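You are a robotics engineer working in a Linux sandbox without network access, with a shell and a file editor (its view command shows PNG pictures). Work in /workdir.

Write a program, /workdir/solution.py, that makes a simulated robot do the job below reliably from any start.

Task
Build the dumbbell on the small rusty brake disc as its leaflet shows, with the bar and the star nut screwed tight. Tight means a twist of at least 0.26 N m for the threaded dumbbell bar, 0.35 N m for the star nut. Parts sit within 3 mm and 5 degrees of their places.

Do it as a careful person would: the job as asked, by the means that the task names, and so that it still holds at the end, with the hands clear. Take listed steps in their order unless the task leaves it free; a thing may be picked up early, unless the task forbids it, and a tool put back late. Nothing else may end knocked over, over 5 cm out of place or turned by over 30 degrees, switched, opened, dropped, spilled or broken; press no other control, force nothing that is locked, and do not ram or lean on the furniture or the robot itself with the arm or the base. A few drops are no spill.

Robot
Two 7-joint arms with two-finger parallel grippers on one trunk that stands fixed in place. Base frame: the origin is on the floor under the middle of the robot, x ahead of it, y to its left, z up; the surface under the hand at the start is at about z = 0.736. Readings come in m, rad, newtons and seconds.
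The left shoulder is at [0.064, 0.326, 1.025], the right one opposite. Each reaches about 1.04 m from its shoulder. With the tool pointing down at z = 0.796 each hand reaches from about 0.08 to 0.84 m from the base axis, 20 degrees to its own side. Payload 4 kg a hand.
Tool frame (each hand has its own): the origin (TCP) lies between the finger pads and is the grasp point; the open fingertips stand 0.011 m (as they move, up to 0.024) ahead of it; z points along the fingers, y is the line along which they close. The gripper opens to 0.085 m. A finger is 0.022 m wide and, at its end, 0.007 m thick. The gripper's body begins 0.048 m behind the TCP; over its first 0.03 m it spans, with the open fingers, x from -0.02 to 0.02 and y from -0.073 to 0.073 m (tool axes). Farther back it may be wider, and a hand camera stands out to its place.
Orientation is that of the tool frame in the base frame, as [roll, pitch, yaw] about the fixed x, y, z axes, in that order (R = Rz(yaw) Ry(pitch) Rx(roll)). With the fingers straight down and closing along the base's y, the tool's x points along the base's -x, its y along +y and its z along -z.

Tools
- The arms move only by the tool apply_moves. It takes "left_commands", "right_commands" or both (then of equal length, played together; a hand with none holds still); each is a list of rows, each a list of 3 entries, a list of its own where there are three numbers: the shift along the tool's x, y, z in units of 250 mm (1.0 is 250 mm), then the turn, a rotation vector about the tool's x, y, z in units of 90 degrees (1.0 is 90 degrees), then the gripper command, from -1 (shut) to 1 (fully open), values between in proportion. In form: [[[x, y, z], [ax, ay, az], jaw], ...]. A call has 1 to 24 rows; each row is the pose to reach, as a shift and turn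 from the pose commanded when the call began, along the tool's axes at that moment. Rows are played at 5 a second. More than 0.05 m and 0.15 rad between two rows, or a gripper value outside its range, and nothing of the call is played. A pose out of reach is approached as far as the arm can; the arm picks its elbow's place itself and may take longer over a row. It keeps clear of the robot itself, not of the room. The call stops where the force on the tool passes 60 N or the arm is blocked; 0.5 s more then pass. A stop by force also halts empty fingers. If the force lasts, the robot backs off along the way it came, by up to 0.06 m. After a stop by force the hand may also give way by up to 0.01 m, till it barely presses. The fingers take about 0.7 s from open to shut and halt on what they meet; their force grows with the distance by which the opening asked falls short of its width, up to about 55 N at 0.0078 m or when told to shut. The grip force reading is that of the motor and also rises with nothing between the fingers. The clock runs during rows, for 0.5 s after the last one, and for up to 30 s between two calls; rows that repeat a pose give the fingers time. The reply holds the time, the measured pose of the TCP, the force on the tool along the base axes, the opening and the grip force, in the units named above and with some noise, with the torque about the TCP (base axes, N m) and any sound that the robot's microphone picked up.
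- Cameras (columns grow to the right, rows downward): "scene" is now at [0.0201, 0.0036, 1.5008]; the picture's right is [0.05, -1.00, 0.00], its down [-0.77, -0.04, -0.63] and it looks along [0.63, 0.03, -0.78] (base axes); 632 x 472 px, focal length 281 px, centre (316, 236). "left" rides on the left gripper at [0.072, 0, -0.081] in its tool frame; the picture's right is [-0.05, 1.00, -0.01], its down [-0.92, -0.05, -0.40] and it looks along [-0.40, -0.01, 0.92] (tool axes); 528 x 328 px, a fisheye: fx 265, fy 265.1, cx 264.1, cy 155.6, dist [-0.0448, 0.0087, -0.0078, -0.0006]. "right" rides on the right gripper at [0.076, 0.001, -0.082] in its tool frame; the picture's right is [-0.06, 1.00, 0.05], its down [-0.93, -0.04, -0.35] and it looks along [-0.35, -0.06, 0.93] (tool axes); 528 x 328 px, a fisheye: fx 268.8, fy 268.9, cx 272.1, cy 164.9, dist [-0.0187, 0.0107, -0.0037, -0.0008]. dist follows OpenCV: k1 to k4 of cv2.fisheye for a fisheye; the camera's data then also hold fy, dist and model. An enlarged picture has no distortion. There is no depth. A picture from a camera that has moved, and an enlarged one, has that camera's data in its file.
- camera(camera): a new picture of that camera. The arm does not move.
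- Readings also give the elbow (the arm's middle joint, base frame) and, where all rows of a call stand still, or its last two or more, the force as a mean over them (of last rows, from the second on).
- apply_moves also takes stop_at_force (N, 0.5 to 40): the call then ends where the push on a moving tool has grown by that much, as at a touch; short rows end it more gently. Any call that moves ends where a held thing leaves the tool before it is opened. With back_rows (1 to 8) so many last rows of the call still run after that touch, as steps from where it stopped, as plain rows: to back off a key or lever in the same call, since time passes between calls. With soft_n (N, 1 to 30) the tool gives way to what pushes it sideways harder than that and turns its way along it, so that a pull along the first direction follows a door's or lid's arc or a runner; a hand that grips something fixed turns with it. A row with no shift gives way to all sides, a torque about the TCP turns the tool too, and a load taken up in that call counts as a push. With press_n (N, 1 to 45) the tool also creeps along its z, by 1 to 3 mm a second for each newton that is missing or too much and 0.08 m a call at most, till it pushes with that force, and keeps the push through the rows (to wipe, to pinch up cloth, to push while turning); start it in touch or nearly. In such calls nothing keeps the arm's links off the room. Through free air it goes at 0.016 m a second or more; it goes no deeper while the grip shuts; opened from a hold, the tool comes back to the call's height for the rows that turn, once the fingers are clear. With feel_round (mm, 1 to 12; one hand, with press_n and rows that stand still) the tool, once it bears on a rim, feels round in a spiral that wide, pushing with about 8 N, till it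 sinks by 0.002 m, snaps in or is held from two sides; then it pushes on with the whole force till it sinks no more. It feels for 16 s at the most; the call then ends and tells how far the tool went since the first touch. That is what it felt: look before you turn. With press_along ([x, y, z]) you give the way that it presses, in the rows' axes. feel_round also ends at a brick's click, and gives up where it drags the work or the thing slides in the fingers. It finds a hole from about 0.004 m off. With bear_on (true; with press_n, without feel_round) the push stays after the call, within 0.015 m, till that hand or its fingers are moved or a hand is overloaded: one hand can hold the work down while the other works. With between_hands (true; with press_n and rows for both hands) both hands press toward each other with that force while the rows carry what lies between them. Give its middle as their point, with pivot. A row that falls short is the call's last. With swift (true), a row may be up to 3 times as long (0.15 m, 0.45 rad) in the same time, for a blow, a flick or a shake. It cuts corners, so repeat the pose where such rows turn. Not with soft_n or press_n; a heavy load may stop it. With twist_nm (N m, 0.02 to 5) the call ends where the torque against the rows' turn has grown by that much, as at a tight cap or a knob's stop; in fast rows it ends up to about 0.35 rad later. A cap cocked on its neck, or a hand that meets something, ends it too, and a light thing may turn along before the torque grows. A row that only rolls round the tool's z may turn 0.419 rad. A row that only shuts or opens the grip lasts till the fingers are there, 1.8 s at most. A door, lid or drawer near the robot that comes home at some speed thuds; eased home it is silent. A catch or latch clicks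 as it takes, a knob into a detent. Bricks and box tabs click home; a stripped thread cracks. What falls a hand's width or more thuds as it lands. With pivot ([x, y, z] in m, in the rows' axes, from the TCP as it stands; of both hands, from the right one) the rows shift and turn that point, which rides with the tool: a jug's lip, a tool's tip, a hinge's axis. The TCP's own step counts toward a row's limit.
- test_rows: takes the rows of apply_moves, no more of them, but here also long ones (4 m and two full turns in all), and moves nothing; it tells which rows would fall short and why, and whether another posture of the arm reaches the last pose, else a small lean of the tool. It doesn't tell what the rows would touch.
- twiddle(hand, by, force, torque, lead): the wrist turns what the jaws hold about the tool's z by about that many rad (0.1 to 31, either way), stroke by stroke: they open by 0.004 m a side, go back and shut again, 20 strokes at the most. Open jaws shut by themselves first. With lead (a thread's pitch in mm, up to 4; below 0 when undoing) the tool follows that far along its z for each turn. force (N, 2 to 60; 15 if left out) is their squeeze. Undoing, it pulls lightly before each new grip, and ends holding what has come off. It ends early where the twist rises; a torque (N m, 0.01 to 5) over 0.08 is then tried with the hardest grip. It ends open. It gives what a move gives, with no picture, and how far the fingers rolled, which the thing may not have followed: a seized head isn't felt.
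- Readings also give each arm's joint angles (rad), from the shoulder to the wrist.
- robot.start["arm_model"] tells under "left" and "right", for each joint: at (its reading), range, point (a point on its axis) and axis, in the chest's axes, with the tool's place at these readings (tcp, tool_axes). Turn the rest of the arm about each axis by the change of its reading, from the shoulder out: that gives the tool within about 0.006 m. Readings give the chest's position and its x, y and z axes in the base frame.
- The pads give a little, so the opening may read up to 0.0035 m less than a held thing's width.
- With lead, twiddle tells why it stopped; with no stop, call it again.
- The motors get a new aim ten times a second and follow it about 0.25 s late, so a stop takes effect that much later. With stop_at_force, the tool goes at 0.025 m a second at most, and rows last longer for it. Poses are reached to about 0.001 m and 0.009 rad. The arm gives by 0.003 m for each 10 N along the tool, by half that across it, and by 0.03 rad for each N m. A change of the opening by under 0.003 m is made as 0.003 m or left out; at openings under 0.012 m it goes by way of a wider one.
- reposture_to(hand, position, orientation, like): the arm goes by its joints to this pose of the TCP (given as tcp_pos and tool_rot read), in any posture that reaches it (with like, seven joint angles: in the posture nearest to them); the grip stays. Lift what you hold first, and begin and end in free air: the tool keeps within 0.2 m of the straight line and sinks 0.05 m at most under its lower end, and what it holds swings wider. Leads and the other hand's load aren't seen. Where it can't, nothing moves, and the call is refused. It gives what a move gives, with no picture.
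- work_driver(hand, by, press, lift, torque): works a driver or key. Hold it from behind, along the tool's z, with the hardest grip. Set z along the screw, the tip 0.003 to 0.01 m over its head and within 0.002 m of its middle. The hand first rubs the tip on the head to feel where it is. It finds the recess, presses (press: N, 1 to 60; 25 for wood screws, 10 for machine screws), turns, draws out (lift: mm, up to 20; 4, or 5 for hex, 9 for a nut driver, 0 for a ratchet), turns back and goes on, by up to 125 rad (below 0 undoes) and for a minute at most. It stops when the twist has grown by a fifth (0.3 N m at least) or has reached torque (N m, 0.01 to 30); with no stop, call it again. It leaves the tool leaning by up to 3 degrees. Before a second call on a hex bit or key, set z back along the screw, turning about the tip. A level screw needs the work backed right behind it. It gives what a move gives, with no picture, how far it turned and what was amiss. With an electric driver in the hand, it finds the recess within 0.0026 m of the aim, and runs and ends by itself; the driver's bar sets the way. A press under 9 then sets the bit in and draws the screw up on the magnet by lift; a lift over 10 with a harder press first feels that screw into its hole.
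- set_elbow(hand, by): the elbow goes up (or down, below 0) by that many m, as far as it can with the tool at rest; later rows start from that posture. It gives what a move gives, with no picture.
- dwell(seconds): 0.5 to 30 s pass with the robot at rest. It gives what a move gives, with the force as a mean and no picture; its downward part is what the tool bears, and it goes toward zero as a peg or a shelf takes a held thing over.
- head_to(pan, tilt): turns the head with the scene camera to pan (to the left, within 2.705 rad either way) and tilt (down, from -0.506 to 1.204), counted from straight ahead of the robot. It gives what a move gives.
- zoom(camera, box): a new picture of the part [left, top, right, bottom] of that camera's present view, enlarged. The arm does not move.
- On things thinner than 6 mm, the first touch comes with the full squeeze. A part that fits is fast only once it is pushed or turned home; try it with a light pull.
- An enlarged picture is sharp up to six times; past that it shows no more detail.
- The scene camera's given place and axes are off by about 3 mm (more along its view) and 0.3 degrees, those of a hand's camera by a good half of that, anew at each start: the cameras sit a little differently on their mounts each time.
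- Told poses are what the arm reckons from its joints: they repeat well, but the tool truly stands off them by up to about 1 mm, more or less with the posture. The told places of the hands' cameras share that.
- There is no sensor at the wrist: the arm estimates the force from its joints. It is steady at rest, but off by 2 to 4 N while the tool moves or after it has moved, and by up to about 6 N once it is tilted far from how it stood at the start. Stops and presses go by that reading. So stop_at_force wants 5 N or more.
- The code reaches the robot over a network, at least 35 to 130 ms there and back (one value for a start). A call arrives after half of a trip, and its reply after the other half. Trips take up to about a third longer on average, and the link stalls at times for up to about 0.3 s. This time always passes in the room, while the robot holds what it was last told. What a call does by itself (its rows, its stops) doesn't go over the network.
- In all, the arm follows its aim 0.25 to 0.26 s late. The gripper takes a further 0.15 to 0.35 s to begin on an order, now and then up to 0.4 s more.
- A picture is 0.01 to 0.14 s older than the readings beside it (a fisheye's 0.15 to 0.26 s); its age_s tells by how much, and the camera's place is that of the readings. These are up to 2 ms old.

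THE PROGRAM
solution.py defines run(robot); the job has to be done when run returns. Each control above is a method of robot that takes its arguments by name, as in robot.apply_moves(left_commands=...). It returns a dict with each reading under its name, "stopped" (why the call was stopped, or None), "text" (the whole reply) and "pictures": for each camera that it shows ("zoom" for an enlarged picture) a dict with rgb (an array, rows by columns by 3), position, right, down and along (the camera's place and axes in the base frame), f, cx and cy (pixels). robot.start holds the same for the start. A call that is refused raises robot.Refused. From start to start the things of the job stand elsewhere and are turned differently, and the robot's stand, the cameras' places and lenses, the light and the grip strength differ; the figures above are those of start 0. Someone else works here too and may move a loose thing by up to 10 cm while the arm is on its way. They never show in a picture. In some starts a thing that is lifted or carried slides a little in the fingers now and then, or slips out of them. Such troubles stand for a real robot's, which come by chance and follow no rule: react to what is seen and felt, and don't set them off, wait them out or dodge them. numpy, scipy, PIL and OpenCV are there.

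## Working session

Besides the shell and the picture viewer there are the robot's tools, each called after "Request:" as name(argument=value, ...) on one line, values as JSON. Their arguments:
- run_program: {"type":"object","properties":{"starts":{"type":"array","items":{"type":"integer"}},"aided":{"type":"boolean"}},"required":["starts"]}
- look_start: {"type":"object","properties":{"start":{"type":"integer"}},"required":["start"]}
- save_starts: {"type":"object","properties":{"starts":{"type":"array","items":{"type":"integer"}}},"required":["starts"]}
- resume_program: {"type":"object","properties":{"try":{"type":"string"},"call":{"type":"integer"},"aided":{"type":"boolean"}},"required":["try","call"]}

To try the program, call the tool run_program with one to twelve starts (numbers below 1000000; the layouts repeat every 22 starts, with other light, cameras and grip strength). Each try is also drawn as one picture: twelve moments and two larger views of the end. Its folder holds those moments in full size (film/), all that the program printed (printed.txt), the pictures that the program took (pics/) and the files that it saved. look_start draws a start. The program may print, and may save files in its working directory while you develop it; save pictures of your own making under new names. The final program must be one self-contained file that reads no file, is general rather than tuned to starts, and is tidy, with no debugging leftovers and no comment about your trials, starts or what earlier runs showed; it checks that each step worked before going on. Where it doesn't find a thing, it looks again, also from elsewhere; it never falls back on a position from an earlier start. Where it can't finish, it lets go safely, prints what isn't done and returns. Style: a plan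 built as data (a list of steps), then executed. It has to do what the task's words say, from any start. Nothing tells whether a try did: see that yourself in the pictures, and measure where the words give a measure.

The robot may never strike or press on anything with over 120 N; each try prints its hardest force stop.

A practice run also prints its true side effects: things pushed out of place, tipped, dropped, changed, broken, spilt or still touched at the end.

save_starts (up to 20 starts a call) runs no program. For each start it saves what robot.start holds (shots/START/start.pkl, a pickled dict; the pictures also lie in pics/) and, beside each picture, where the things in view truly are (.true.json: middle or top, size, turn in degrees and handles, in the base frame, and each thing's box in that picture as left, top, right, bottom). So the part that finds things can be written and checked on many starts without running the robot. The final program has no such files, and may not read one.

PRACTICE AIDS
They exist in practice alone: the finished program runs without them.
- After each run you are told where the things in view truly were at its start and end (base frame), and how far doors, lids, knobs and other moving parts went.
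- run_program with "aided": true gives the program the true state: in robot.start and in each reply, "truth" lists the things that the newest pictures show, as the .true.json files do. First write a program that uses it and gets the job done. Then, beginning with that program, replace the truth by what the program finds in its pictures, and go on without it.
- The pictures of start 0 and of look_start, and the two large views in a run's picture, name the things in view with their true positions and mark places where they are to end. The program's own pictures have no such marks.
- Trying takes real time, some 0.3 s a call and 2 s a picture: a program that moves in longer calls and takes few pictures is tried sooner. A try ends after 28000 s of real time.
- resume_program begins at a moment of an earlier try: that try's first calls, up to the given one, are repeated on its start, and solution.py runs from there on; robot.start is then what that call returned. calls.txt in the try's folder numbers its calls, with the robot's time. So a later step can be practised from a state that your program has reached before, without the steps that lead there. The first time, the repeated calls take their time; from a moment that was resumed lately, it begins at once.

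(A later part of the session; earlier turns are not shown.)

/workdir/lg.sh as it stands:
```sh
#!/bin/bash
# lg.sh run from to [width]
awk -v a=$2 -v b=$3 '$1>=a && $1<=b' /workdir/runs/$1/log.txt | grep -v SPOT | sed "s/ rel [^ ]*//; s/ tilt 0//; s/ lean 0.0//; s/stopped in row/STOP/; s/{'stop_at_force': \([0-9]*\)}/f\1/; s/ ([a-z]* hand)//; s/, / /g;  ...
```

```bash
cd /workdir && Q=1 ./lg.sh 025_start90 355 395 220; ls runs/025_start90 runs/025_start90/film; cat src/d_robot.py
```

```text
355 FIT sight hand bar tip m 0.48 moved [1.5 -0.6 -0.0] err [0.3 -0.7 -1.4] yaw 36.0
356 mv l 817.7 8 [0.6803 -0.0201 0.9965] -1.222 F [1.4 -0.5 -0.7] Mz -0.29 w 0.074 0.1 q [0.1 0.7 -0.3 1.4 2.1 -0.7 -1.4] 
357 mv l 819.4 5 [0.6803 -0.0202 0.8096] -1.227 F [1.0 -1.2 1.5] Mz -0.19 w 0.074 0.0 q [-0.0 1.1 -0.4 1.5 1.8 -0.5 -0.8] 
358 mv l 820.8 4 [0.6868 -0.0659 0.811] -1.224 F [1.4 -0.3 -0.9] Mz -0.23 w 0.074 0.1 q [0.0 1.1 -0.4 1.4 1.8 -0.5 -0.9] 
359 FIT sight hand guard m 0.59 moved [0.1 -2.7 0.0] err [0.5 0.1 -1.6] yaw -93.0
360 mv l 822.3 3 [0.6881 -0.0674 0.811] -1.215 F [0.2 -1.2 -0.9] Mz -0.03 w 0.074 0.0 q [0.0 1.1 -0.4 1.4 1.8 -0.4 -0.9] 
361 mv l 825.0 2 f10 [0.6884 -0.0683 0.7601] -1.225 F [2.2 -0.6 -0.3] Mz -0.35 w 0.074 0.0 q [0.0 1.2 -0.5 1.4 1.8 -0.4 -0.8] 
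362 mv l 827.1 2 [0.6886 -0.0681 0.7608] -1.225 F [1.6 -0.2 2.7] Mz -0.4 w 0.0553 54.2 q [0.0 1.2 -0.5 1.4 1.8 -0.4 -0.8] 
363 mv l 829.5 8 [0.6795 -0.0201 0.9339] -1.224 F [0.9 0.9 -1.6] Mz -0.36 w 0.0553 54.6 q [0.0 0.8 -0.3 1.5 2.0 -0.6 -1.2] 
364 mv l 831.7 7 [0.6224 0.0115 1.0677] -1.209 F [0.1 -1.6 -2.7] Mz -0.08 w 0.0553 53.9 q [-0.0 0.5 -0.3 1.6 2.1 -0.8 -1.4] 
365 mv l 833.2 4 [0.5898 0.0282 1.0679] -1.201 F [-0.1 -2.1 -1.9] Mz -0.04 w 0.0553 54.0 q [-0.1 0.4 -0.3 1.7 2.0 -0.8 -1.4] 
366 JUMP rusty dumbbell disc [[0.512 0.066 0.756]] -> [0.5 0.07 0.756] hand 0.26
366 JUMP timing sprocket [[0.513 0.066 0.777] [0.363 -0.063 0.753]] -> [0.5 0.071 0.777] hand 0.24
366 JUMP threaded dumbbell bar [[0.512 0.066 0.882]] -> [0.5 0.07 0.882] hand 0.16
366 mv l 835.0 7 [0.6013 0.013 0.9908] -1.393 F [0.7 -1.3 -1.8] Mz -0.12 w 0.0553 53.5 q [0.0 0.6 -0.3 1.7 1.9 -0.6 -1.0] STOP 6: the force on the tool passed its limit at 69 N (the readings ['stops so far: 1 the hardest
367 mv l 836.2 3 [0.6043 0.016 0.9904] -1.396 F [0.6 -0.2 -1.3] Mz -0.23 w 0.0553 53.4 q [-0.0 0.6 -0.3 1.8 1.9 -0.6 -1.0] ['stops so far: 1 the hardest at 69 N']
368 mv l 838.4 8 [0.6795 -0.0203 1.0109] -1.23 F [1.7 0.5 -1.7] Mz -0.28 w 0.0553 53.7 q [0.1 0.7 -0.2 1.4 2.0 -0.8 -1.4] ['stops so far: 1 the hardest at 69 N']
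369 mv l 840.6 7 [0.6792 -0.0198 0.8101] -1.216 F [1.0 -1.2 -2.3] Mz -0.16 w 0.0553 54.0 q [-0.0 1.1 -0.4 1.5 1.8 -0.5 -0.8] ['stops so far: 1 the hardest at 69 N']
370 mv l 842.1 4 [0.6872 -0.065 0.8108] -1.222 F [1.7 -1.0 -3.5] Mz -0.28 w 0.0553 53.7 q [0.1 1.1 -0.4 1.4 1.7 -0.5 -0.8] ['stops so far: 1 the hardest at 69 N']
371 mv l 843.3 3 [0.689 -0.0679 0.8107] -1.23 F [2.3 -1.6 -2.1] Mz -0.34 w 0.0553 53.4 q [0.1 1.1 -0.4 1.4 1.8 -0.5 -0.9] ['stops so far: 1 the hardest at 69 N']
372 mv l 846.0 2 f10 [0.6897 -0.0685 0.7619] -1.23 F [2.3 -2.6 -0.6] Mz -0.18 w 0.0553 53.7 q [0.1 1.2 -0.4 1.4 1.7 -0.5 -0.7] ['stops so far: 1 the hardest at 69 N']
373 mv l 847.4 2 [0.6893 -0.0681 0.7603] -1.229 F [0.5 -1.5 0.1] Mz -0.06 w 0.0745 0.0 q [0.1 1.2 -0.4 1.4 1.7 -0.5 -0.7] ['stops so far: 1 the hardest at 69 N']
374 mv l 849.6 8 [0.6799 -0.0202 0.8967] -1.218 F [1.0 0.0 -1.2] Mz -0.33 w 0.0745 0.0 q [0.0 0.9 -0.3 1.5 1.9 -0.6 -1.0] ['stops so far: 1 the hardest at 69 N']
375 mv l 851.9 8 [0.6311 0.007 1.0671] -1.213 F [1.5 -1.2 0.1] Mz -0.26 w 0.0745 0.0 q [0.1 0.5 -0.2 1.5 2.0 -0.8 -1.4] ['stops so far: 1 the hardest at 69 N']
376 mv l 854.1 8 [0.5055 0.1442 1.1011] -1.11 F [0.6 0.6 -0.5] Mz -0.23 w 0.0745 0.0 q [-0.2 0.2 -0.1 2.0 2.0 -1.0 -1.2] ['stops so far: 1 the hardest at 69 N']
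377 mv l 856.1 7 [0.5258 0.3359 1.1399] -0.873 F [1.3 -0.5 -0.7] Mz -0.27 w 0.0745 0.1 q [-0.5 0.2 0.1 1.8 2.1 -1.3 -1.3] ['stops so far: 1 the hardest at 69 N']
378 mv l 857.5 4 [0.5291 0.389 1.1497] -0.801 F [2.3 -1.1 0.0] Mz -0.32 w 0.0745 0.1 q [-0.6 0.2 0.2 1.7 2.1 -1.3 -1.3] ['stops so far: 1 the hardest at 69 N']
380 FIT survey head rim m 0.66 moved [-11.9 4.9 0.0] err [-1.1 0.7 -1.6] yaw -89.0
380 PRINT fit guard: the left hand did not get there (STOP 6: the force on the tool passed its limit at 69 N (the readings are from after the stop); the commanded pose is now the measured one)
382 FIT survey head rim m 0.67 moved [-0.1 0.0 0.0] err [-1.2 0.8 -1.6] yaw -89.0
384 mv r 872.0 2 [0.4201 -0.3895 1.1501] -0.002 F [-1.6 1.7 -0.6] Mz -0.01 w 0.0852 0.0 q [-0.5 0.1 -0.5 1.4 0.1 1.6 0.1] ['stops so far: 1 the hardest at 69 N']
385 mv r 874.4 5 [0.5193 -0.2415 1.1287] 0.0 F [-0.7 1.6 -0.3] Mz -0.07 w 0.0852 0.0 q [-0.2 0.2 -0.6 1.4 0.2 1.3 -0.4] ['stops so far: 1 the hardest at 69 N']
386 mv r 875.9 4 [0.5601 -0.1792 1.12] 0.001 F [-1.5 2.0 -0.5] Mz -0.1 w 0.0852 0.1 q [-0.0 0.3 -0.5 1.4 0.3 1.2 -0.6] ['stops so far: 1 the hardest at 69 N']
388 mv r 877.8 4 [0.5592 -0.0331 1.121] 0.0 F [-1.3 2.3 1.3] Mz -0.16 w 0.0852 0.0 q [0.4 0.5 -0.5 1.1 0.5 1.4 -0.8] ['stops so far: 1 the hardest at 69 N']
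389 mv r 880.0 4 [0.5607 0.0406 1.1199] 0.002 F [-1.2 1.3 -0.5] Mz -0.06 w 0.0852 0.1 q [0.6 0.6 -0.5 0.9 0.5 1.5 -0.9] ['stops so far: 1 the hardest at 69 N']
391 mv r 882.3 8 [0.4664 -0.2463 1.1401] 0.0 F [-1.4 1.8 1.1] Mz -0.05 w 0.0852 0.0 q [-0.2 0.2 -0.5 1.4 0.1 1.5 -0.3] ['stops so far: 1 the hardest at 69 N']
392 mv r 884.2 6 [0.4201 -0.3888 1.1507] -0.003 F [-1.2 1.7 0.4] Mz 0.08 w 0.0852 0.1 q [-0.4 0.1 -0.3 1.4 0.1 1.6 0.1] ['stops so far: 1 the hardest at 69 N']
392 ANY 3s guard 473 [692.3 -75.9 744.7] tilt 3 [0.59 0.58 0.58] ('err' [0.3 -1.9 -2.3] 0)
392 JOB 0.3s guard left [692.1 -75.9 739.4] heading -1.15 0.98 slanted to [496.0 77.7]
393 FIT from_head head rim m 0.60 moved [1.2 -0.1 0.0] err [-0.1 0.7 -1.6] yaw -89.0
394 mv l 890.0 7 [0.495 0.1318 1.0985] -1.131 F [1.8 0.4 0.4] Mz -0.4 w 0.0745 0.0 q [-0.2 0.2 -0.1 2.0 2.0 -1.0 -1.2] ['stops so far: 1 the hardest at 69 N']
395 mv l 891.4 4 [0.489 0.0949 1.0678] -1.188 F [0.5 -1.1 0.6] Mz -0.18 w 0.0745 0.0 q [-0.2 0.2 -0.2 2.0 1.9 -0.9 -1.1] ['stops so far: 1 the hardest at 69 N']
runs/025_start90:
calls.txt
data.pkl
film
film.png
log.txt
pics
printed.txt
solution.py

runs/025_start90/film:
00_0s.png
01_54s.png
02_101s.png
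03_192s.png
04_305s.png
05_426s.png
06_584s.png
07_825s.png
08_1133s.png
09_1335s.png
10_1559s.png
11_1793s.png
# ------------------------------------------------------------------- robot

class Hand:
    """One arm with its gripper and camera."""

    def __init__(self, robot, name, readings):
        self.robot, self.name, self.readings = robot, name, readings
        self.arm = Arm(robot.start, name)
        self.jaw = 1.0
        self.lens = robot.start["pictures"][name]
        self.mount = (View(self.lens).eye - self.place) @ self.axes, View(self.lens).axes @ self.axes
        self.camera_error = np.zeros(3)

    def reading(self, what):
        return np.array(self.readings[f"{self.name}_{what}"], float)

    @property
    def place(self):
        return self.reading("tcp_pos")

    @property
    def axes(self):
        return Rotation.from_euler("xyz", self.reading("tool_rot")).as_matrix()

    @property
    def pose(self):
        return self.place, self.axes

    @property
    def opening(self):
        return float(self.reading("gripper_width"))

    def play(self, rows, **options):
        """Plays rows of (shift, turn, jaw) in metres and radians; tells why they stopped."""
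        commands = [[(np.array(s) / 0.25).tolist(), (np.array(t) / (np.pi / 2)).tolist(), float(j)]
                    for s, t, j in rows]
        reply = self.robot.apply_moves(**{f"{self.name}_commands": commands}, **options)
        self.readings.update(reply)
        return reply["stopped"]

    def rows_to(self, poses):
        place, axes = self.pose
        return [((p - place) @ axes, rotation_vector(axes.T @ r), self.jaw) for p, r in poses]

    def travel(self, way, step=0.04):
        """Goes through free air by way of these poses."""
        poses, retried = [], False
        for a, b in zip([self.pose] + way, way):
            if np.linalg.norm(a[0] - b[0]) + np.linalg.norm(a[1] - b[1]) > 1e-6:
                poses += between(a, b, step, 0.125)
        while poses:
            count = len(poses) if len(poses) < 5 else min(len(poses) - 2, 8)
            leg, poses = poses[:count], poses[count:]
            leg = between(self.pose, leg[0], 0.048, 0.145) + leg[1:]
            stopped = self.play(self.rows_to(leg if poses else leg + leg[-1:] * 2))
            short = self.away_from(leg[-1]) > 0.02
            if stopped or short and retried or np.linalg.norm(self.reading("ft_force")) > 40:
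                raise Trouble(f"the {self.name} hand did not get there ({stopped or 'it is held back'})")
            if short:
                poses, retried = leg[-1:] + poses, True

    def away_from(self, pose):
        return np.linalg.norm(np.r_[self.place - pose[0], 0.1 * rotation_vector(self.axes.T @ pose[1])])

    def settle(self, pose):
        for allowed in (0.001, 0.0016):
            if self.away_from(pose) > allowed:
                self.travel([pose])

    def feel(self, pose, force=10):
        """Moves slowly to the pose; true if the tool met something on the way.
        The force reading is rough, so a touch counts only if it comes twice at one place."""
        touch = None
        for _ in range(12):
            poses = between(self.pose, pose, 0.04, 0.1)
            stopped = self.play(self.rows_to(poses[:3]), stop_at_force=force if touch is None else force + 2)
            short = self.away_from(poses[:3][-1])
            if "force" not in stopped if stopped else short > 0.012:
                raise Trouble(stopped or f"something holds the {self.name} arm back")
            if touch is not None and np.linalg.norm(self.place - touch) < 0.0012:
                break
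            if stopped or short > 0.004:
                touch = self.place
            elif len(poses) <= 3:
                return False
        return True

    def withdraw(self, way):
        """Rises straight up to the way's height and follows it."""
        self.travel([raised_to(self.pose, way[0][0][2])] + way)

    def grip(self, opening):
        jaw = float(np.clip(opening / 0.0425 - 1, -1, 1))
        if jaw != self.jaw:
            self.jaw = jaw
            self.play([(np.zeros(3), np.zeros(3), jaw)] * 2)

    def roll(self, angle, step, sink=0.0, **options):
        """Turns the tool about its own axis, clockwise from above; tells how far it went and if it stopped."""
        count = int(abs(angle) / step) + 1
        rows = [(sink * UP * i / count, angle * UP * i / count, self.jaw) for i in range(1, count + 1)]
        axes, joint = self.axes, self.reading("joint angles")[6]
        stopped = self.play(rows, **options)
        roughly = (self.reading("joint angles")[6] - joint) * (self.arm.axes[6] @ self.arm.tool[:, 2])
        return roughly + wrap(heading_of((axes.T @ self.axes)[:, 0]) - roughly), stopped

    def swing(self, angle, axis):
        """A small clockwise step of the tool round an upright axis."""
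        place, axes = self.pose
        shift = rotation(-angle * UP) @ (place - axis) + axis - place
        self.play([(shift @ axes, -angle * UP @ axes, self.jaw)] * 3)

    def twist(self):
        return self.reading("moment")[2]

    def park(self):
        """Goes up and out of the way, wherever the hand is."""
        place = self.arm.rests["upright"][0][0]
        if np.linalg.norm((self.place - place) * (0.2, 1, 1)) > 0.035:
            self.withdraw([(place, self.axes)])

    def rest(self, posture):
        """Takes up a known posture at the resting place."""
        (place, axes), joints = self.arm.rests[posture]
        self.park()
        if np.abs(self.reading("joint angles") - joints).max() > 0.2:
            self.readings.update(self.robot.reposture_to(
                hand=self.name, position=place.tolist(), like=joints.tolist(),
                orientation=Rotation.from_matrix(axes).as_euler("xyz").tolist()))

    def calibrate(self):
        """Finds where the camera truly sits; the fingers must be fully open."""
        picture = self.robot.camera(camera=self.name)["pictures"][self.name]
        error, match = camera_error(picture, *self.pose)
        if match > 0.4:
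            self.camera_error = error

    def look(self, point, radius):
        """An enlarged view of what lies within radius of a point."""
        place, axes = self.pose
        right, down, along = self.mount[1] @ axes.T
        whole = View(dict(self.lens, position=place + axes @ self.mount[0], right=right, down=down, along=along))
        half = np.clip(self.lens["f"] * np.arctan2(radius, np.linalg.norm(point - whole.eye)), 44, 150)
        picture = enlarge(self.robot, self.name, whole, whole.pixels(point), (half, half))
        return View(picture, axes @ self.camera_error, (place, axes, self.opening))


def enlarge(robot, camera, view, centre, half):
    half = np.minimum(half, view.size / 2)
    centre = np.clip(centre, half, view.size - half)
    box = np.r_[centre - half, centre + half].round().astype(int).tolist()
    picture = robot.zoom(camera=camera, box=box)["pictures"]["zoom"]
    return dict(picture, cx=picture["cx"] - 0.5, cy=picture["cy"] - 0.5)
```

```bash
cd /workdir && cat src/c_plan.py
```

```text
# ---------------------------------------------------------------- planning

# Resting postures: x of the TCP, inward heading, tilt, and joint angles (right arm) to be near.
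POSTURES = {
    "upright": (0.42, 0.0, 0.0, [-0.5, 0.15, -0.45, 1.4, 0.05, 1.6, 0.0]),
    "slanted": (0.53, 0.8, SLANT, [-0.75, 0.17, -0.15, 1.8, 2.05, -1.2, -1.35]),
}


class Arm:
    """Kinematics of one arm, to foresee how its joints follow a way of the tool."""

    def __init__(self, start, hand):
        model = start["arm_model"][hand]
        chest, origin = np.array(start["chest axes"]), np.array(start["chest position"])
        self.at, self.range = np.array(model["at"]), np.array(model["range"])
        self.points = np.array(model["point"]) @ chest + origin
        self.axes = np.array(model["axis"]) @ chest
        self.axes /= np.linalg.norm(self.axes, axis=1, keepdims=True)
        self.tcp = np.array(model["tcp"]) @ chest + origin
        self.tool = (np.array(model["tool_axes"]) @ chest).T
        self.rests = {}
        for name, (x, heading, tilt, near) in POSTURES.items():
            pose = np.array([x, 0.39 * SIDE[hand], 1.15]), tool(-SIDE[hand] * heading, tilt)
            self.rests[name] = pose, self.solve(pose, np.append(near[:6], -SIDE[hand] * near[6]))

    def forward(self, joints):
        """The tool's place and axes, and each joint's point and axis."""
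        turn, shift, points, axes = np.eye(3), np.zeros(3), [], []
        for point, axis, own in zip(self.points, self.axes, rotation(self.axes * (joints - self.at)[:, None])):
            points.append(turn @ point + shift)
            axes.append(turn @ axis)
            shift = shift + turn @ (point - own @ point)
            turn = turn @ own
        return turn @ self.tcp + shift, turn @ self.tool, np.array(points), np.array(axes)

    def solve(self, pose, joints):
        for _ in range(25):
            place, turn, points, axes = self.forward(joints)
            miss = np.r_[pose[0] - place, 0.3 * rotation_vector(pose[1] @ turn.T)]
            if np.linalg.norm(miss) < 5e-4:
                return joints
            jacobian = np.r_[np.cross(axes, place - points).T, 0.3 * axes.T]
            change = jacobian.T @ np.linalg.solve(jacobian @ jacobian.T + 1e-4 * np.eye(6), miss)
            joints = joints + change * min(1, 0.3 / np.abs(change).max())
        return None

    def follow(self, joints, poses):
        """The joints at each pose, or None if they come near a limit or have to whip round."""
        track = []
        for pose in poses:
            new = self.solve(pose, joints)
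            if new is None or np.abs(new - joints).max() > 0.45:
                return None
            spare = np.minimum(new - self.range[:, 0], self.range[:, 1] - new)
            if (spare < [0.3, 0.2, 0.3, 0.06, 0.25, 0.1, 0.25]).any() or new[3] < 0.22:
                return None
            joints = new
            track.append(new)
        return track

    def links(self, joints):
        """Points along the middle of the arm, from the upper arm to the gripper's body."""
        place, turn, points, _ = self.forward(joints)
        corners = [(points[1] + points[3]) / 2, points[3], points[5], place - 0.2 * turn[:, 2]]
        return np.vstack([np.linspace(a, b, 6) for a, b in zip(corners, corners[1:])])


def nearer_hand(point):
    return "left" if point[1] > 0 else "right"


def trace(poses):
    """Closely spaced poses along a way through the given ones."""
    return poses[:1] + [p for a, b in zip(poses, poses[1:]) for p in between(a, b, 0.03, 0.12)]


def onward(way, place):
    """The rest of a way, from its pose that lies most nearly over a place."""
    way = trace(way)
    return way[np.argmin([np.linalg.norm((p - place) * (1, 1, 0.2)) for p, _ in way]):]


def raised(pose, by):
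    return pose[0] + by * UP, pose[1]


def raised_to(pose, height):
    return raised(pose, max(height - pose[0][2], 0))


def gap_to(parts, points):
    """The least distance from the points to the parts, each taken as solid down to the bench."""
    gap = 1.0
    for part in parts:
        out = np.linalg.norm(points[:, :2] - part.foot[:2], axis=1) / part.unit
        for inner, outer, _, top in part.shape.tubes:
            beside = np.maximum(out - outer, inner - out) * part.unit
            gap = min(gap, np.maximum(beside, points[:, 2] - part.at(top)[2]).min())
    return gap


def grasp_pose(part, heading, tilt):
    """Where the tool holds a part; heading and tilt count as if the part stood upright.
    A leaning tool takes it near the pads' lowest corner."""
    radius, height = part.shape.held_by
    lean, axes = leaning(part.turn[:, 2]), tool(heading, tilt)
    corner = np.array([-0.011 * np.sign(tilt), 0, fingertip(2 * radius * part.unit)])
    beyond = np.interp(abs(tilt), [0, 0.4, SLANT, 1.2], [0, -0.004, 0.002, 0.012]) + (part.kind == "grip") * 0.004
    ahead = np.sign(tilt) * rotation(heading * UP)[:, 0]
    return part.at(height) + lean @ (beyond * ahead - axes @ corner), lean @ axes


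@dataclass
class Job:
    """How one hand brings one part to its place."""
    hand: str
    posture: str
    part: Part
    heading: float
    tilt: float
    opening: float
    grasp: tuple
    enter: list = None     # from rest to where the hand sights the target
    fetch: list = None     # from there to just over the part
    carry: list = None     # from there to just over the target
    leave: list = None     # from there back to rest

    def bodies(self):
        """Points over the empty hand and over the hand with its load, in the tool frame."""
        body = hand_points(self.opening)[::3]
        return body, np.vstack([body, (self.part.place(self.part.shape.rims) - self.grasp[0]) @ self.grasp[1]])


class Planner:
    """Chooses grasps and ways that the arms can follow and that touch nothing."""

    def __init__(self, arms, built, loose, clutter, failed):
        self.arms, self.built, self.loose, self.failed = arms, built, loose, failed
        self.base = built[0]
        self.high = self.base.at(280)[2] + 0.06
        self.clutter = {}
        for cells in (1, 3, 6, 15):
            disc = cv2.getStructuringElement(cv2.MORPH_ELLIPSE, (2 * cells + 1,) * 2)
            self.clutter[cells * Bench.CELL] = cv2.dilate(clutter, disc)

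    def clutter_gap(self, points):
        i = np.clip(np.searchsorted(Bench.XS, points[:, 0]), 0, len(Bench.XS) - 1)
        j = np.clip(np.searchsorted(Bench.YS, points[:, 1]), 0, len(Bench.YS) - 1)
        free = [margin for margin, heights in self.clutter.items()
                if ((heights[i, j] == 0) | (points[:, 2] > self.base.foot[2] + heights[i, j] + 0.01)).all()]
        return max(free, default=0.0)

    def gap(self, poses, body, parts):
        points = np.vstack([place + body @ axes.T for place, axes in poses])
        if (points[:, 2] < self.base.foot[2] + np.tile(body[:, 2] < -0.04, len(poses)) * 0.008).any():
            return 0.0
        return min(gap_to(parts, points), self.clutter_gap(points))

    def besides(self, part):
        return [p for p in self.built + self.loose if not (part and p.near([part], 1e-6))]

    def track(self, hand, joints, poses):
        """The joints along a way, if the arm follows it clear of the things and the other arm."""
        track = self.arms[hand].follow(joints, trace(poses))
        if track is None:
            return None
        links = np.vstack([self.arms[hand].links(q) for q in track[::2]])
        inward = -SIDE[hand] * links[:, 1]
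        if (gap_to(self.built + self.loose, links) < 0.06 or self.clutter_gap(links - 0.05 * UP) < 0.05
                or inward.max() > 0.2 or (inward[links[:, 0] < 0.22] > -0.14).any()
                or links[:, 2].min() < self.base.foot[2] + 0.1):
            return None
        return track

    def room(self, part):
        """The bench's cells, and how much room a part would have round it at each."""
        cells = lattice(Bench.XS, Bench.YS)
        room = distance_transform_edt((self.clutter[Bench.CELL] == 0) & (cells[..., 0] > 0.3)) * Bench.CELL
        for other in self.besides(part):
            room = np.minimum(room, np.linalg.norm(cells - other.foot[:2], axis=-1) - other.shape.radius * other.unit)
        return cells, np.maximum(room - part.shape.radius * part.unit, 0)

    def gates(self, part):
        """Spots toward the dumbbell at which to raise a part that is carried low so far.
        The best are those where it could fall without hitting anything."""
        cells, room = self.room(part)
        gates = cells[::10, ::10].reshape(-1, 2)
        risk = 0.25 * np.exp(-room[::10, ::10].ravel() / 0.045)
        for end, scatter in ((part.foot[:2], 0.015), (self.base.foot[:2], 0.075)):
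            along = map_coordinates(room, ((np.linspace(gates, end, 12) - cells[0, 0]) / Bench.CELL).T, order=1)
            risk += (np.exp(-along / scatter).mean(1) + 0.15) * np.linalg.norm(gates - end, axis=1)
        return gates[np.argsort(risk)[[0, 1, 3, 7, 15, 30]]]

    def ways(self, part, low, far, body):
        """Clear ways from a pose over a part to one over the dumbbell, the lowest first."""
        least = max(low[0][2], far[0][2])
        levels = [z for z in (least, least + 0.05, least + 0.11) if z < self.high] + [max(least, self.high)]
        gates = [low[0][:2]] if part.kind == "bar" else [*self.gates(part), low[0][:2]]
        for lift, gate in product((0.0, 0.08, 1.0), gates):
            for level in levels:
                start = raised(low, min(lift, level - low[0][2]))
                rise = [(np.append(gate, z), low[1]) for z in (start[0][2], level)]
                way = [low, start, *rise, raised_to(far, level), far]
                if self.gap(trace(way[1:-1]), body, self.besides(part)) > 0.014:
                    yield way
                    break

    def holds(self, part, tilts):
        """Each clear way to have the fingers round a part, with what speaks against it."""
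        first, count = heading_of(part.turn[:, 2]), 36
        if part.kind == "star nut":
            first, count = heading_of(part.turn[:, 1] @ leaning(part.turn[:, 2])), 6
        alongs = (0.0, 0.032) if part.fallen and part.kind == "grip" else (0.0,)
        for (rank, tilt), play, along in product(enumerate(tilts), (0.018, 0.009), alongs):
            opening = min(2 * part.shape.held_by[0] * part.unit + play, 0.085)
            body = hand_points(opening)
            for heading in wrap(first + np.arange(count) * 2 * np.pi / count):
                place, axes = grasp_pose(part, heading, tilt)
                for lift in (0.0, 0.003, 0.006) if part.fallen else (0.0,):
                    grasp = place + along * part.turn[:, 2] + lift * UP, axes
                    gap = self.gap([grasp], body, self.besides(part))
                    if gap > 0.0025:
                        awkward = 5 * abs(grasp[1][2, 1]) + 4 * grasp[1][2, 2] if part.fallen else 1.5 * rank
                        cost = awkward + 0.8 * (play < 0.01) + 150 * lift - 130 * min(gap, 0.02)
                        yield cost, (part, heading, tilt, opening, grasp)
                        break

    def grasps(self, parts, tilts):
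        """Each clear grasp of these parts that an arm reaches, the most promising first."""
        rated = []
        for (cost, hold), hand, posture in product([h for p in parts for h in self.holds(p, tilts)], SIDE, POSTURES):
            job, slanted = Job(hand, posture, *hold), posture == "slanted"
            if job.part.fallen or slanted == (job.tilt > 0.7):
                out = job.part.foot - self.arms[hand].points[1]
                easiest = heading_of(out) - SIDE[hand] * 0.6 * slanted
                twist = wrap(heading_of(np.cross(UP, job.grasp[1][:, 1])) - easiest)
                tried = sum(old.hand == hand and abs(wrap(old.heading - job.heading)) < 0.45
                            and np.linalg.norm(old.part.foot - job.part.foot) < 0.01 for old in self.failed)
                rated.append((cost + 0.7 * abs(twist) + 3 * np.hypot(*out[:2]) + 2 * tried, job))
        for _, job in sorted(rated, key=lambda r: r[0]):
            rest, joints = self.arms[job.hand].rests[job.posture]
            track = self.arms[job.hand].follow(joints, trace([rest, raised(job.grasp, 0.1), job.grasp]))
            if track and self.track(job.hand, track[-1], [job.grasp]):
                yield job

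    def seats(self, job, height):
        """Clear poses in which the hand can leave the part at its place."""
        there = replace(job.part, foot=self.base.at(height), turn=np.eye(3))
        others = [p for p in self.loose if p is not job.part]
        out = heading_of(self.base.foot - self.arms[job.hand].points[1])
        if job.tilt > 0.7:
            headings = self.slants(job.hand)
        else:
            headings = out + np.array([0, 0.5, -0.5]) + 0.5 * wrap(job.heading - out)
        poses = [grasp_pose(there, heading, job.tilt) for heading in headings]
        gaps = [min(self.gap([pose], hand_points(job.opening), others), 0.016) for pose in poses]
        order = np.argsort(np.negative(gaps), kind="stable")
        return [poses[i] for i in (order if job.part.fallen else order[:3]) if gaps[i] > 0.005]

    def complete(self, job, seat, height):
        """The job with all its ways, or None if the arm cannot do it so."""
        part, grasp, bar = job.part, job.grasp, job.part.kind == "bar"
        rest, joints = self.arms[job.hand].rests[job.posture]
        hover = raised(grasp, max(0.05, (part.at(part.shape.height) - part.at(part.shape.held_by[1]))[2] + 0.02))
        over = raised(seat, ((HUB_TOP if bar else BAR_TOP) - height) * part.unit + 0.03)
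        body, loaded = job.bodies()
        back = np.cross(over[1][:, 1], UP) * (0.09 if bar else 0.06 * np.cos(job.tilt) ** 2)
        sight = over[0] + back, over[1]
        enter, leave = [rest, raised_to(sight, self.high), sight], [raised_to(over, self.high), rest]
        if (self.gap(trace(enter), body, self.besides(None)) < 0.012
                or not self.track(job.hand, joints, enter + [over, seat] + leave[:1])):
            return None
        for carry in islice(self.ways(part, raised(grasp, 0.04) if bar else hover, over, loaded), 9):
            fetch = [enter[1], raised_to(hover, self.high), hover] if bar else carry[-2::-1]
            if self.track(job.hand, joints, enter + fetch + [grasp] + carry + [seat] + leave):
                return replace(job, enter=enter[1:], fetch=fetch, carry=carry, leave=leave)
        return None

    def job(self, parts, height):
        """How to bring one of these parts to its height on the dumbbell, or None."""
        for job in islice(self.grasps(parts, parts[0].shape.tilts), 60):
            for seat in self.seats(job, height):
                whole = self.complete(job, seat, height)
                if whole:
                    return whole
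        return None

    def free_spots(self, part):
        """Spots on the bench, well apart, that are near a part and have room for it."""
        cells, room = self.room(part)
        cost = np.linalg.norm(cells - part.foot[:2], axis=-1) - 5 * np.minimum(room, 0.07)
        cost[(cells[..., 0] < 0.37) | (cells[..., 0] > 0.66) | (np.abs(cells[..., 1]) > 0.3) | (room < 0.02)] = np.inf
        for _ in range(3):
            spot = cells.reshape(-1, 2)[cost.argmin()]
            if cost.min() < np.inf:
                yield np.append(spot, self.base.foot[2])
            cost[np.linalg.norm(cells - spot, axis=-1) < 0.13] = np.inf

    def putting_down(self, job, seat):
        """The job with its ways to a seat on the bench, or None if the arm cannot do it so."""
        (rest, joints), (body, loaded) = self.arms[job.hand].rests[job.posture], job.bodies()
        grasp, others, leave = job.grasp, self.besides(job.part), [raised_to(seat, self.high), rest]
        if self.gap(trace([raised(seat, 0.002)] + leave), body, others) < 0.005:
            return None
        for level in grasp[0][2] + np.array([0.07, 0.14, 0.33]):
            carry = [raised_to(grasp, level), raised_to(seat, level), raised(seat, 0.02)]
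            if self.gap(trace(carry), loaded, others) > 0.005:
                fetch = leave[:1] + carry[1::-1]
                if (self.gap(trace([carry[0], grasp]), body, others) > 0.0025
                        and self.track(job.hand, joints, [rest] + fetch + [grasp] + carry + [seat] + leave)):
                    return replace(job, fetch=fetch, carry=carry, leave=leave)
                break
        return None

    def setting_up(self, part):
        """How to bring a fallen or hemmed-in part to a free spot of the bench: upright, or leaning
        so that it tips upright, or else lying, to be taken anew. None if there is no way."""
        shape, ways_up = part.shape, [p for p in (part, part.flipped) if p.turn[2, 2] > -0.5]
        spots, turns = list(self.free_spots(part)), sorted(np.arange(-3, 5) * np.pi / 4, key=abs)
        good, poor = ((0, 0.5, -0.5, 0.9, -0.9, 1.31, -1.31), (np.pi,)) if shape.height < 30 else ((0,), (1.57, -1.57))
        for leans in (good, poor):
            for job in islice(self.grasps(ways_up, ANY_TILT), 60):
                axis, (place, axes) = (part if part.kind == "star nut" else job.part).turn[:, 2], job.grasp
                level = rotation((heading_of(axes[:, 1]) - np.pi / 2) * UP)
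                upright = np.array([np.cross(axes[:, 1], axis), axes[:, 1], axis])
                for lean, spot, turn in product(leans, spots, turns):
                    spin = rotation(turn * UP) @ level @ rotation((0, lean, 0)) @ upright
                    stand = np.abs([shape.radius * np.sin(lean), shape.height / 2 * np.cos(lean)]).sum()
                    seat = spot + stand * part.unit * UP + spin @ (place - part.middle), spin @ axes
                    whole = seat[1][2, 2] < -0.3 and self.putting_down(job, seat)
                    if whole:
                        return whole
        return None

    def nudging(self, part):
        """A hand, its posture and a way for its shut fingers that moves a part toward more room.
        One that lies on its side is pushed on its end or, if it is the grip, rolled by its top.
        The rusty disc is drawn toward the robot by its inner wall."""
        axis, others, body = part.turn[:, 2], self.besides(part), hand_points(0.0)
        radius, half = part.shape.radius * part.unit, part.shape.height / 2 * part.unit
        rated = []
        for push in ring(1, 0, 18):
            if part is self.base:
                if push[0] > -0.7:
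                    continue
                spot = part.at(14) + 38 * part.unit * push
            elif abs(axis[2]) > 0.5:
                spot = part.middle - (radius + 0.018) * push - 0.008 * UP
            elif abs(push @ axis) > 0.75:
                spot = part.middle - (half + 0.018) * axis * np.sign(push @ axis) - 0.008 * UP
            elif abs(push @ axis) < 0.2 and part.kind == "grip":
                spot = part.middle + radius * (0.75 * UP - 0.6 * push)
            else:
                continue
            spot[2] = max(spot[2], self.base.foot[2] + 0.003)
            ahead = [part.place(part.shape.rims) + distance * push for distance in (0.01, 0.025, 0.04)]
            rated.append((sum(min(gap_to(others, rims), self.clutter_gap(rims)) for rims in ahead), spot, push))
        roomy = sorted(rated, key=lambda r: -r[0])[:len(rated) * 2 // 3]
        nearer_first = sorted(SIDE, key=lambda hand: -SIDE[hand] * part.foot[1])
        for (_, spot, push), hand, tilt in product(roomy, nearer_first, (0, 0.5, SLANT)):
            posture = "slanted" if tilt == SLANT else "upright"
            rest, joints = self.arms[hand].rests[posture]
            for heading in heading_of(spot - self.arms[hand].points[1]) + np.array([0, 0.6, -0.6, 1.2, -1.2]):
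                axes = tool(heading, tilt)
                start = spot - axes @ (SHUT_CORNER * (tilt > 0, 0, 1)), axes
                end = start[0] + 0.05 * push, axes
                way = [rest, raised_to(start, self.high), raised(start, 0.06), start, end, raised_to(end, self.high)]
                if self.gap(trace(way), body, others) > 0.003 and self.track(hand, joints, way + [rest]):
                    return hand, posture, way
        raise Trouble(f"no hand can take the {part.kind} without touching something else")

    def reaches_top(self):
        """Whether the nearer hand could point straight down over the bar in the rusty disc."""
        arm = self.arms[nearer_hand(self.base.foot)]
        (rest, joints), top = arm.rests["upright"], self.base.at(BAR_TOP) + 0.03 * UP
        return bool(arm.follow(joints, trace([rest, (top, tool(heading_of(top - arm.points[1]), 0))])))

    def slants(self, hand):
        """Headings in which this hand can lean toward the dumbbell, the easiest first."""
        out = heading_of(self.base.foot - self.arms[hand].points[1])
        return out - SIDE[hand] * np.array([0.65, 0.45, 0.85, 1.05, 0.25, 1.25, 1.45, 0.05])

    def steadying(self, busy=None):
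        """A hand, and a way for its shut fingers from rest to just over the rusty disc's rim."""
        body = hand_points(0.0)
        farther_first = sorted(SIDE.keys() - {busy}, key=lambda hand: SIDE[hand] * self.base.foot[1])
        for hand, need, aside in product(farther_first, (0.016, 0.005), (0.0, 0.5, -0.5, 0.9, -0.9)):
            rest, joints = self.arms[hand].rests["slanted"]
            for heading in self.slants(hand):
                axes = tool(heading, SLANT)
                spot = self.base.at(30) - 72 * self.base.unit * rotation((heading + aside) * UP)[:, 0]
                touch = spot - axes @ SHUT_CORNER, axes
                off = touch[0] + (spot - self.base.at(30)) + 0.05 * UP, axes
                way = [rest, raised_to(off, self.high), off, raised(touch, 0.022)]
                if self.gap(trace([off, touch]), body, self.loose) > need and self.track(hand, joints, way):
                    return hand, way
        raise Trouble("no hand can reach the rusty disc's rim")

    def wrenching(self, flange):
        """A hand, a way for it from rest down along the bar to its flange, with room
        to turn there, and how the other hand steadies the disc meanwhile."""
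        body = hand_points(0.08)
        for need, hand in product((0.02, 0.006), SIDE):
            rest, joints = self.arms[hand].rests["slanted"]
            for heading in self.slants(hand):
                start, end = (grasp_pose(flange, heading + s * SWING / 2, SLANT) for s in (1, -1))
                way = [rest, raised_to(start, self.high), raised(start, 0.03), start]
                if self.gap(trace([start, end]), body, self.loose) > need and self.track(hand, joints, way + [end]):
                    with suppress(Trouble):
                        return hand, way, self.steadying(busy=hand)
        raise Trouble("no hand can reach the bar's flange")
```

```bash
cd /workdir && grep -n -E "^ *36[3-7]\b" runs/025_start90/calls.txt | cut -c1-900; grep -E "^36[3-7] " runs/025_start90/log.txt | cut -c1-400; grep -E "^35[0-5] " runs/025_start90/log.txt | cut -c1-250; cat dev/hook.py | head -70
```

```text
363:363 829.5 s apply_moves
364:364 831.7 s apply_moves
365:365 833.2 s apply_moves
366:366 835.0 s apply_moves
367:367 836.2 s apply_moves
363   mv l 829.5 8  [0.6795, -0.0201, 0.9339] -1.224 F [0.9, 0.9, -1.6] Mz -0.36 w 0.0553 54.6 rel -89.0/125.0/226.0 q [0.0, 0.8, -0.3, 1.5, 2.0, -0.6, -1.2]  
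364   mv l 831.7 7  [0.6224, 0.0115, 1.0677] -1.209 F [0.1, -1.6, -2.7] Mz -0.08 w 0.0553 53.9 rel -89.0/125.0/226.0 q [-0.0, 0.5, -0.3, 1.6, 2.1, -0.8, -1.4]  
365   mv l 833.2 4  [0.5898, 0.0282, 1.0679] -1.201 F [-0.1, -2.1, -1.9] Mz -0.04 w 0.0553 54.0 rel -89.0/125.0/226.0 q [-0.1, 0.4, -0.3, 1.7, 2.0, -0.8, -1.4]  
366 JUMP rusty dumbbell disc [[0.512, 0.066, 0.756]] -> [0.5, 0.07, 0.756] tilt 0 hand 0.26
366 JUMP timing sprocket [[0.513, 0.066, 0.777], [0.363, -0.063, 0.753]] -> [0.5, 0.071, 0.777] tilt 0 hand 0.24
366 JUMP threaded dumbbell bar [[0.512, 0.066, 0.882]] -> [0.5, 0.07, 0.882] tilt 0 hand 0.16
366   mv l 835.0 7  [0.6013, 0.013, 0.9908] -1.393 F [0.7, -1.3, -1.8] Mz -0.12 w 0.0553 53.5 rel -89.0/126.0/225.0 q [0.0, 0.6, -0.3, 1.7, 1.9, -0.6, -1.0] stopped in row 6 (left hand): the force on the tool passed its limit at 69 N (the readings ['stops so far: 1, the hardest at 69 N']
367   mv l 836.2 3  [0.6043, 0.016, 0.9904] -1.396 F [0.6, -0.2, -1.3] Mz -0.23 w 0.0553 53.4 rel -89.0/126.0/225.0 q [-0.0, 0.6, -0.3, 1.8, 1.9, -0.6, -1.0]  ['stops so far: 1, the hardest at 69 N']
351   mv l 810.0 2  [0.5299, 0.3894, 1.1501] -0.805 F [1.5, 1.3, -0.4] Mz -0.41 w 0.074 0.0 rel -89.0/125.0/226.0 q [-0.7, 0.2, 0.0, 1.7, 2.1, -1.3, -1.3]  
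352 FIT from_head head rim m 0.61 moved [0.3, 0.0, 0.0] lean 0.0 err [-1.0, -0.2, -1.6] tilt 0 yaw -89.0
353   mv l 813.1 7  [0.5055, 0.1287, 1.0971] -1.124 F [1.9, -1.5, 0.4] Mz -0.26 w 0.074 0.2 rel -89.0/125.0/226.0 q [-0.3, 0.2, -0.3, 2.0, 2.0, -1.0, -1.2]  
354   mv l 814.5 4  [0.5007, 0.0903, 1.0674] -1.182 F [2.1, 0.0, -1.2] Mz -0.4 w 0.074 0.0 rel -89.0/125.0/226.0 q [-0.2, 0.2, -0.3, 2.0, 1.9, -0.9, -1.2]  
355 FIT sight hand bar tip m 0.48 moved [1.5, -0.6, -0.0] lean 0.0 err [0.3, -0.7, -1.4] tilt 0 yaw 36.0


# ---- development hooks
import pickle, traceback, time
_LOG=open('log.txt','w'); _FITS=[]; _ST={'n':0,'truth':[],'t':0}; _VIEWS=[]
_NAME={'rim':'rusty','hub':'rusty','rusty disc':'rusty','grey disc':'grey','bar':'threaded','bar tip':'threaded','grip':'dumbbell grip','sprocket':'timing','guard':'hand g','washer':'thick brass','star nut':'star','block':'bar block'}
def _log(*a): print(_ST['n'],*a,file=_LOG,flush=True)
def _mm(v): return np.round(np.array(v)*1e3,1).tolist()
def _err(p):
    c=[(np.r_[t['centre'][:2],t['foot_top_z'][0]],t) for t in _ST['truth'] if t['name'].startswith(_NAME.get(p.kind,'?'))]
    if not c: return ''
    f,t=min(c,key=lambda x:np.linalg.norm(x[0]-p.foot)); return f"err {_mm(p.foot-f)} tilt {t['tilt']} yaw {t['yaw']}"
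def _rel():
    y={t['name'][:4]:t['yaw'] for t in _ST['truth']}
    return 'rel %s/%s/%s'%(y.get('rust'),(y.get('thre',0)-y.get('rust',0))%360,(y.get('star',0)-y.get('thre',0))%360)
class _Spy:
    def __init__(s,r): s.r=r; s.start=r.start; s.Refused=r.Refused
    def __getattr__(s,n):
        def f(**k):
            _ST['n']+=1
            if _ST['n']>1400: raise SystemExit('too many calls')
            o=getattr(s.r,n)(**k)
            if o.get('truth'):
                for t in o['truth']:
                    old=[u for u in _ST['truth'] if u['name']==t['name']]; c=np.array(t['centre'])
                    near=min(np.linalg.norm(c-o[h+'_tcp_pos']) for h in SIDE) if 'left_tcp_pos' in o else 1
                    if len(old)==sum(u['name']==t['name'] for u in o['truth']) and near>0.06 and min(np.linalg.norm(c-u['centre']) for u in old)>0.008:
                        _log('JUMP',t['name'],[u['centre'] for u in old],'->',t['centre'],'tilt',t['tilt'],'hand %.2f'%near)
                _ST['truth']=o['truth']
            if n=='apply_moves':
                h='left' if 'left_commands' in k else 'right'
                ex=[l for l in o['text'].split('\n') if not l.startswith(('time_s','left','right','chest','head','stopped'))]
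                _log('  mv',h[0],o['time_s'],len(k[h+'_commands']),{a:b for a,b in k.items() if 'comm' not in a and 'along' not in a} or '',o[h+'_tcp_pos'],o[h+'_tool_rot'][2],'F',o[h+'_ft_force'],'Mz',o[h+'_moment'][2],'w',o[h+'_gripper_width'],o[h+'_finger_force'],_rel(),'q',np.round(o[h+'_joint angles'],1).tolist(),(o['stopped'] or '')[:90],ex or '')
            return o
        return f
_fit=fit
def fit(view,part,reach,depth=0.0,lean=None):
    r=_fit(view,part,reach,depth,lean)
    who=traceback.extract_stack(limit=2)[0].name
    if view.hand or who in('from_head','survey','check_unmoved'):
        _log('FIT',who,'hand' if view.hand else 'head',r.kind,'m %.2f'%r.match,'moved',_mm(r.foot-part.foot),'lean %.1f'%np.degrees(np.arccos(min(1,r.turn[2,2]))),_err(r))
        if view.hand: _FITS.append(dict(n=_ST['n'],who=who,pic=view.picture,eye=view.eye,hand=view.hand,part=vars(part).copy(),res=vars(r).copy(),args=(reach,depth,lean),truth=_ST['truth']))
    return r
def _wrap(cls,name,after):
    old=getattr(cls,name)
    def new(*a,**k):
        t=time.process_time(); r=old(*a,**k); after(r,time.process_time()-t,*a); return r
    setattr(cls,name,new)
def _spot(r,t,b,bench,likely):
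    view=bench.view
    _log('SPOT %.1fs'%t,[(p.kind,_mm(p.foot[:2]),round(float(p.match),2),_err(p)[4:].split(' tilt')[0]) for p in b.loose]); _VIEWS.append(dict(n=_ST['n'],pic=view.picture,eye=view.eye,hand=view.hand,base=vars(b.base).copy(),stack=list(b.stack),loose=[vars(p).copy() for p in b.loose],truth=_ST['truth']))
_wrap(Builder,'spot',_spot)
_wrap(Builder,'gauge',lambda r,t,b,*s:_log('BASE',_mm(b.base.foot),'unit %.4f'%(b.base.unit*1e3),b.base.match,_err(b.base),'head',_mm(b.head_error),'cams',[_mm(h.camera_error) for h in b.hands.values()]))
for _n,_tag in (('job','JOB'),('setting_up','SETUP')):
    _wrap(Planner,_n,lambda j,t,*a,tag=_tag:_log(tag+' %.1fs'%t,*([j.part.kind,j.hand,_mm(j.part.foot),'heading %.2f'%j.heading,j.tilt,j.posture,'to',_mm(j.carry[-1][0][:2])] if j else ['none'])))
_wrap(Planner,'nudging',lambda r,t,*a:_log('NUDGE %.1fs'%t,r[0],r[1],_mm(r[2][3][0]),_mm(r[2][4][0])))
_ANY=[]
def _any(r,t,views,part,middles,z0):
    p=r[0]; c=[u for u in _ST['truth'] if u['name'].startswith(_NAME[p.kind])]; u=min(c,key=lambda u:np.linalg.norm(u['centre']-p.middle)) if c else None
    _log('ANY %.0fs'%t,p.kind,len(middles),_mm(p.middle),'tilt %.0f'%np.degrees(np.arccos(p.turn[2,2])),[round(float(q.match),2) for q in r[::3]],u and ('err',_mm(p.middle-u['centre']),u['tilt']))
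    _ANY.append(dict(n=_ST['n'],views=[dict(pic=v.picture,eye=v.eye,hand=v.hand) for v in views],part=vars(part).copy(),middles=middles,res=vars(p).copy(),truth=_ST['truth']))
_faw=fit_any_way
def fit_any_way(*a):
    t=time.process_time(); r=_faw(*a); _any(r,time.process_time()-t,*a); return r
_wrap(Builder,'lower',lambda r,t,b,h,p,g,axis,height:_log('LOWERED',p.kind,_mm(b.carried(p,g,h.pose).foot-axis-UP*height*p.unit)))
_print=print
def print(*a,**k):
    _print(*a,**k)
    if 'file' not in k: _log('PRINT',*a)
_wrap(Builder,'wind',lambda r,t,b,h,p,*a:_log('WOUND',p.kind,_rel()))
```

```bash
cd /workdir && grep -l "passed its limit" runs/*/log.txt; grep -h "passed its limit" runs/*/log.txt | grep " mv " | cut -c1-260; cat dev/drop.py dev/force.py
```

```text
runs/021_start2/log.txt
runs/025_start90/log.txt
196   mv l 374.7 6  [0.6074, 0.0208, 0.9611] -1.276 F [5.0, 0.5, -1.8] Mz -0.64 w 0.0552 48.1 rel -91.0/117.0/236.0 q [-0.0, 0.6, -0.3, 1.7, 1.9, -0.6, -1.1] stopped in row 6 (left hand): the force on the tool passed its limit at 60 N (the readings ['stops so 
366   mv l 835.0 7  [0.6013, 0.013, 0.9908] -1.393 F [0.7, -1.3, -1.8] Mz -0.12 w 0.0553 53.5 rel -89.0/126.0/225.0 q [0.0, 0.6, -0.3, 1.7, 1.9, -0.6, -1.0] stopped in row 6 (left hand): the force on the tool passed its limit at 69 N (the readings ['stops so f

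# ---- forced drops, to practise the recovery
_DROP={}
_bring=Builder.bring
def _bring2(self,kind,height):
    if 'rng' not in _DROP:
        g=_DROP['rng']=np.random.default_rng(int(self.robot.start['pictures']['scene']['rgb'].sum())+SEED)
        _DROP['todo']=[k for k,p in CHANCE.items() if g.random()<p]; _log('PRINT todo',_DROP['todo'])
    _DROP['b']=self; return _bring(self,kind,height)
Builder.bring=_bring2
_wrap(Builder,'pick_up',lambda r,t,b,h,job:_DROP.update(job=job,part=r[0],grasp=r[1]))
_travel=Hand.travel
def _travel2(self,way,step=0.04):
    job=_DROP.get('job')
    if step==0.03 and job.enter and job.part.kind in _DROP['todo']:
        g,b,k=_DROP['rng'],_DROP['b'],job.part.kind; _DROP['todo'].remove(k); T=trace(way)
        at=lambda pose:b.carried(_DROP['part'],_DROP['grasp'],pose).foot-b.base.foot
        if k in('bar','grip','grey disc'): _travel(self,T[:1+int(g.random()*len(T)*.6)],step)
        else:
            r=g.uniform(.055,.11) if k in('sprocket','guard') else g.uniform(.05,.075)
            T=[p for a,c in zip(T,T[1:]) for p in between(a,c,.005,.1)]
            i=next(i for i,p in enumerate(T) if np.hypot(*at(p)[:2])<r); _travel(self,T[:i:6]+[T[i]],step)
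            if k in('sprocket','guard'): _travel(self,[raised(T[i],g.uniform(.05,.09)-at(T[i])[2])],step)
        _log('PRINT DROP',k,_mm(at(self.pose))); self.grip(job.opening); self.play([(np.zeros(3),np.zeros(3),self.jaw)]*5); self.grip(0)
        raise Trouble('dropped on purpose')
    return _travel(self,way,step)
Hand.travel=_travel2

# ---- forced branches, to practise them
_F={}
_find=Builder.find
def _find2(self,step):
    g=np.random.default_rng(int(self.robot.start['pictures']['scene']['rgb'].sum()))
    _F.update(draw=False,back=[k for k in ('bar','grip') if g.random()<.4],b=self); _log('PRINT forced',_F['draw'],_F['back'])
    return _find(self,step)
Builder.find=_find2
_rt=Planner.reaches_top
Planner.reaches_top=lambda s: not _F.pop('draw',0) and _rt(s)
_lower=Builder.lower
def _lower2(self,hand,part,*a):
    if part.kind in _F['back']: _F['back'].remove(part.kind); raise Trouble('set back on purpose')
    return _lower(self,hand,part,*a)
Builder.lower=_lower2
```

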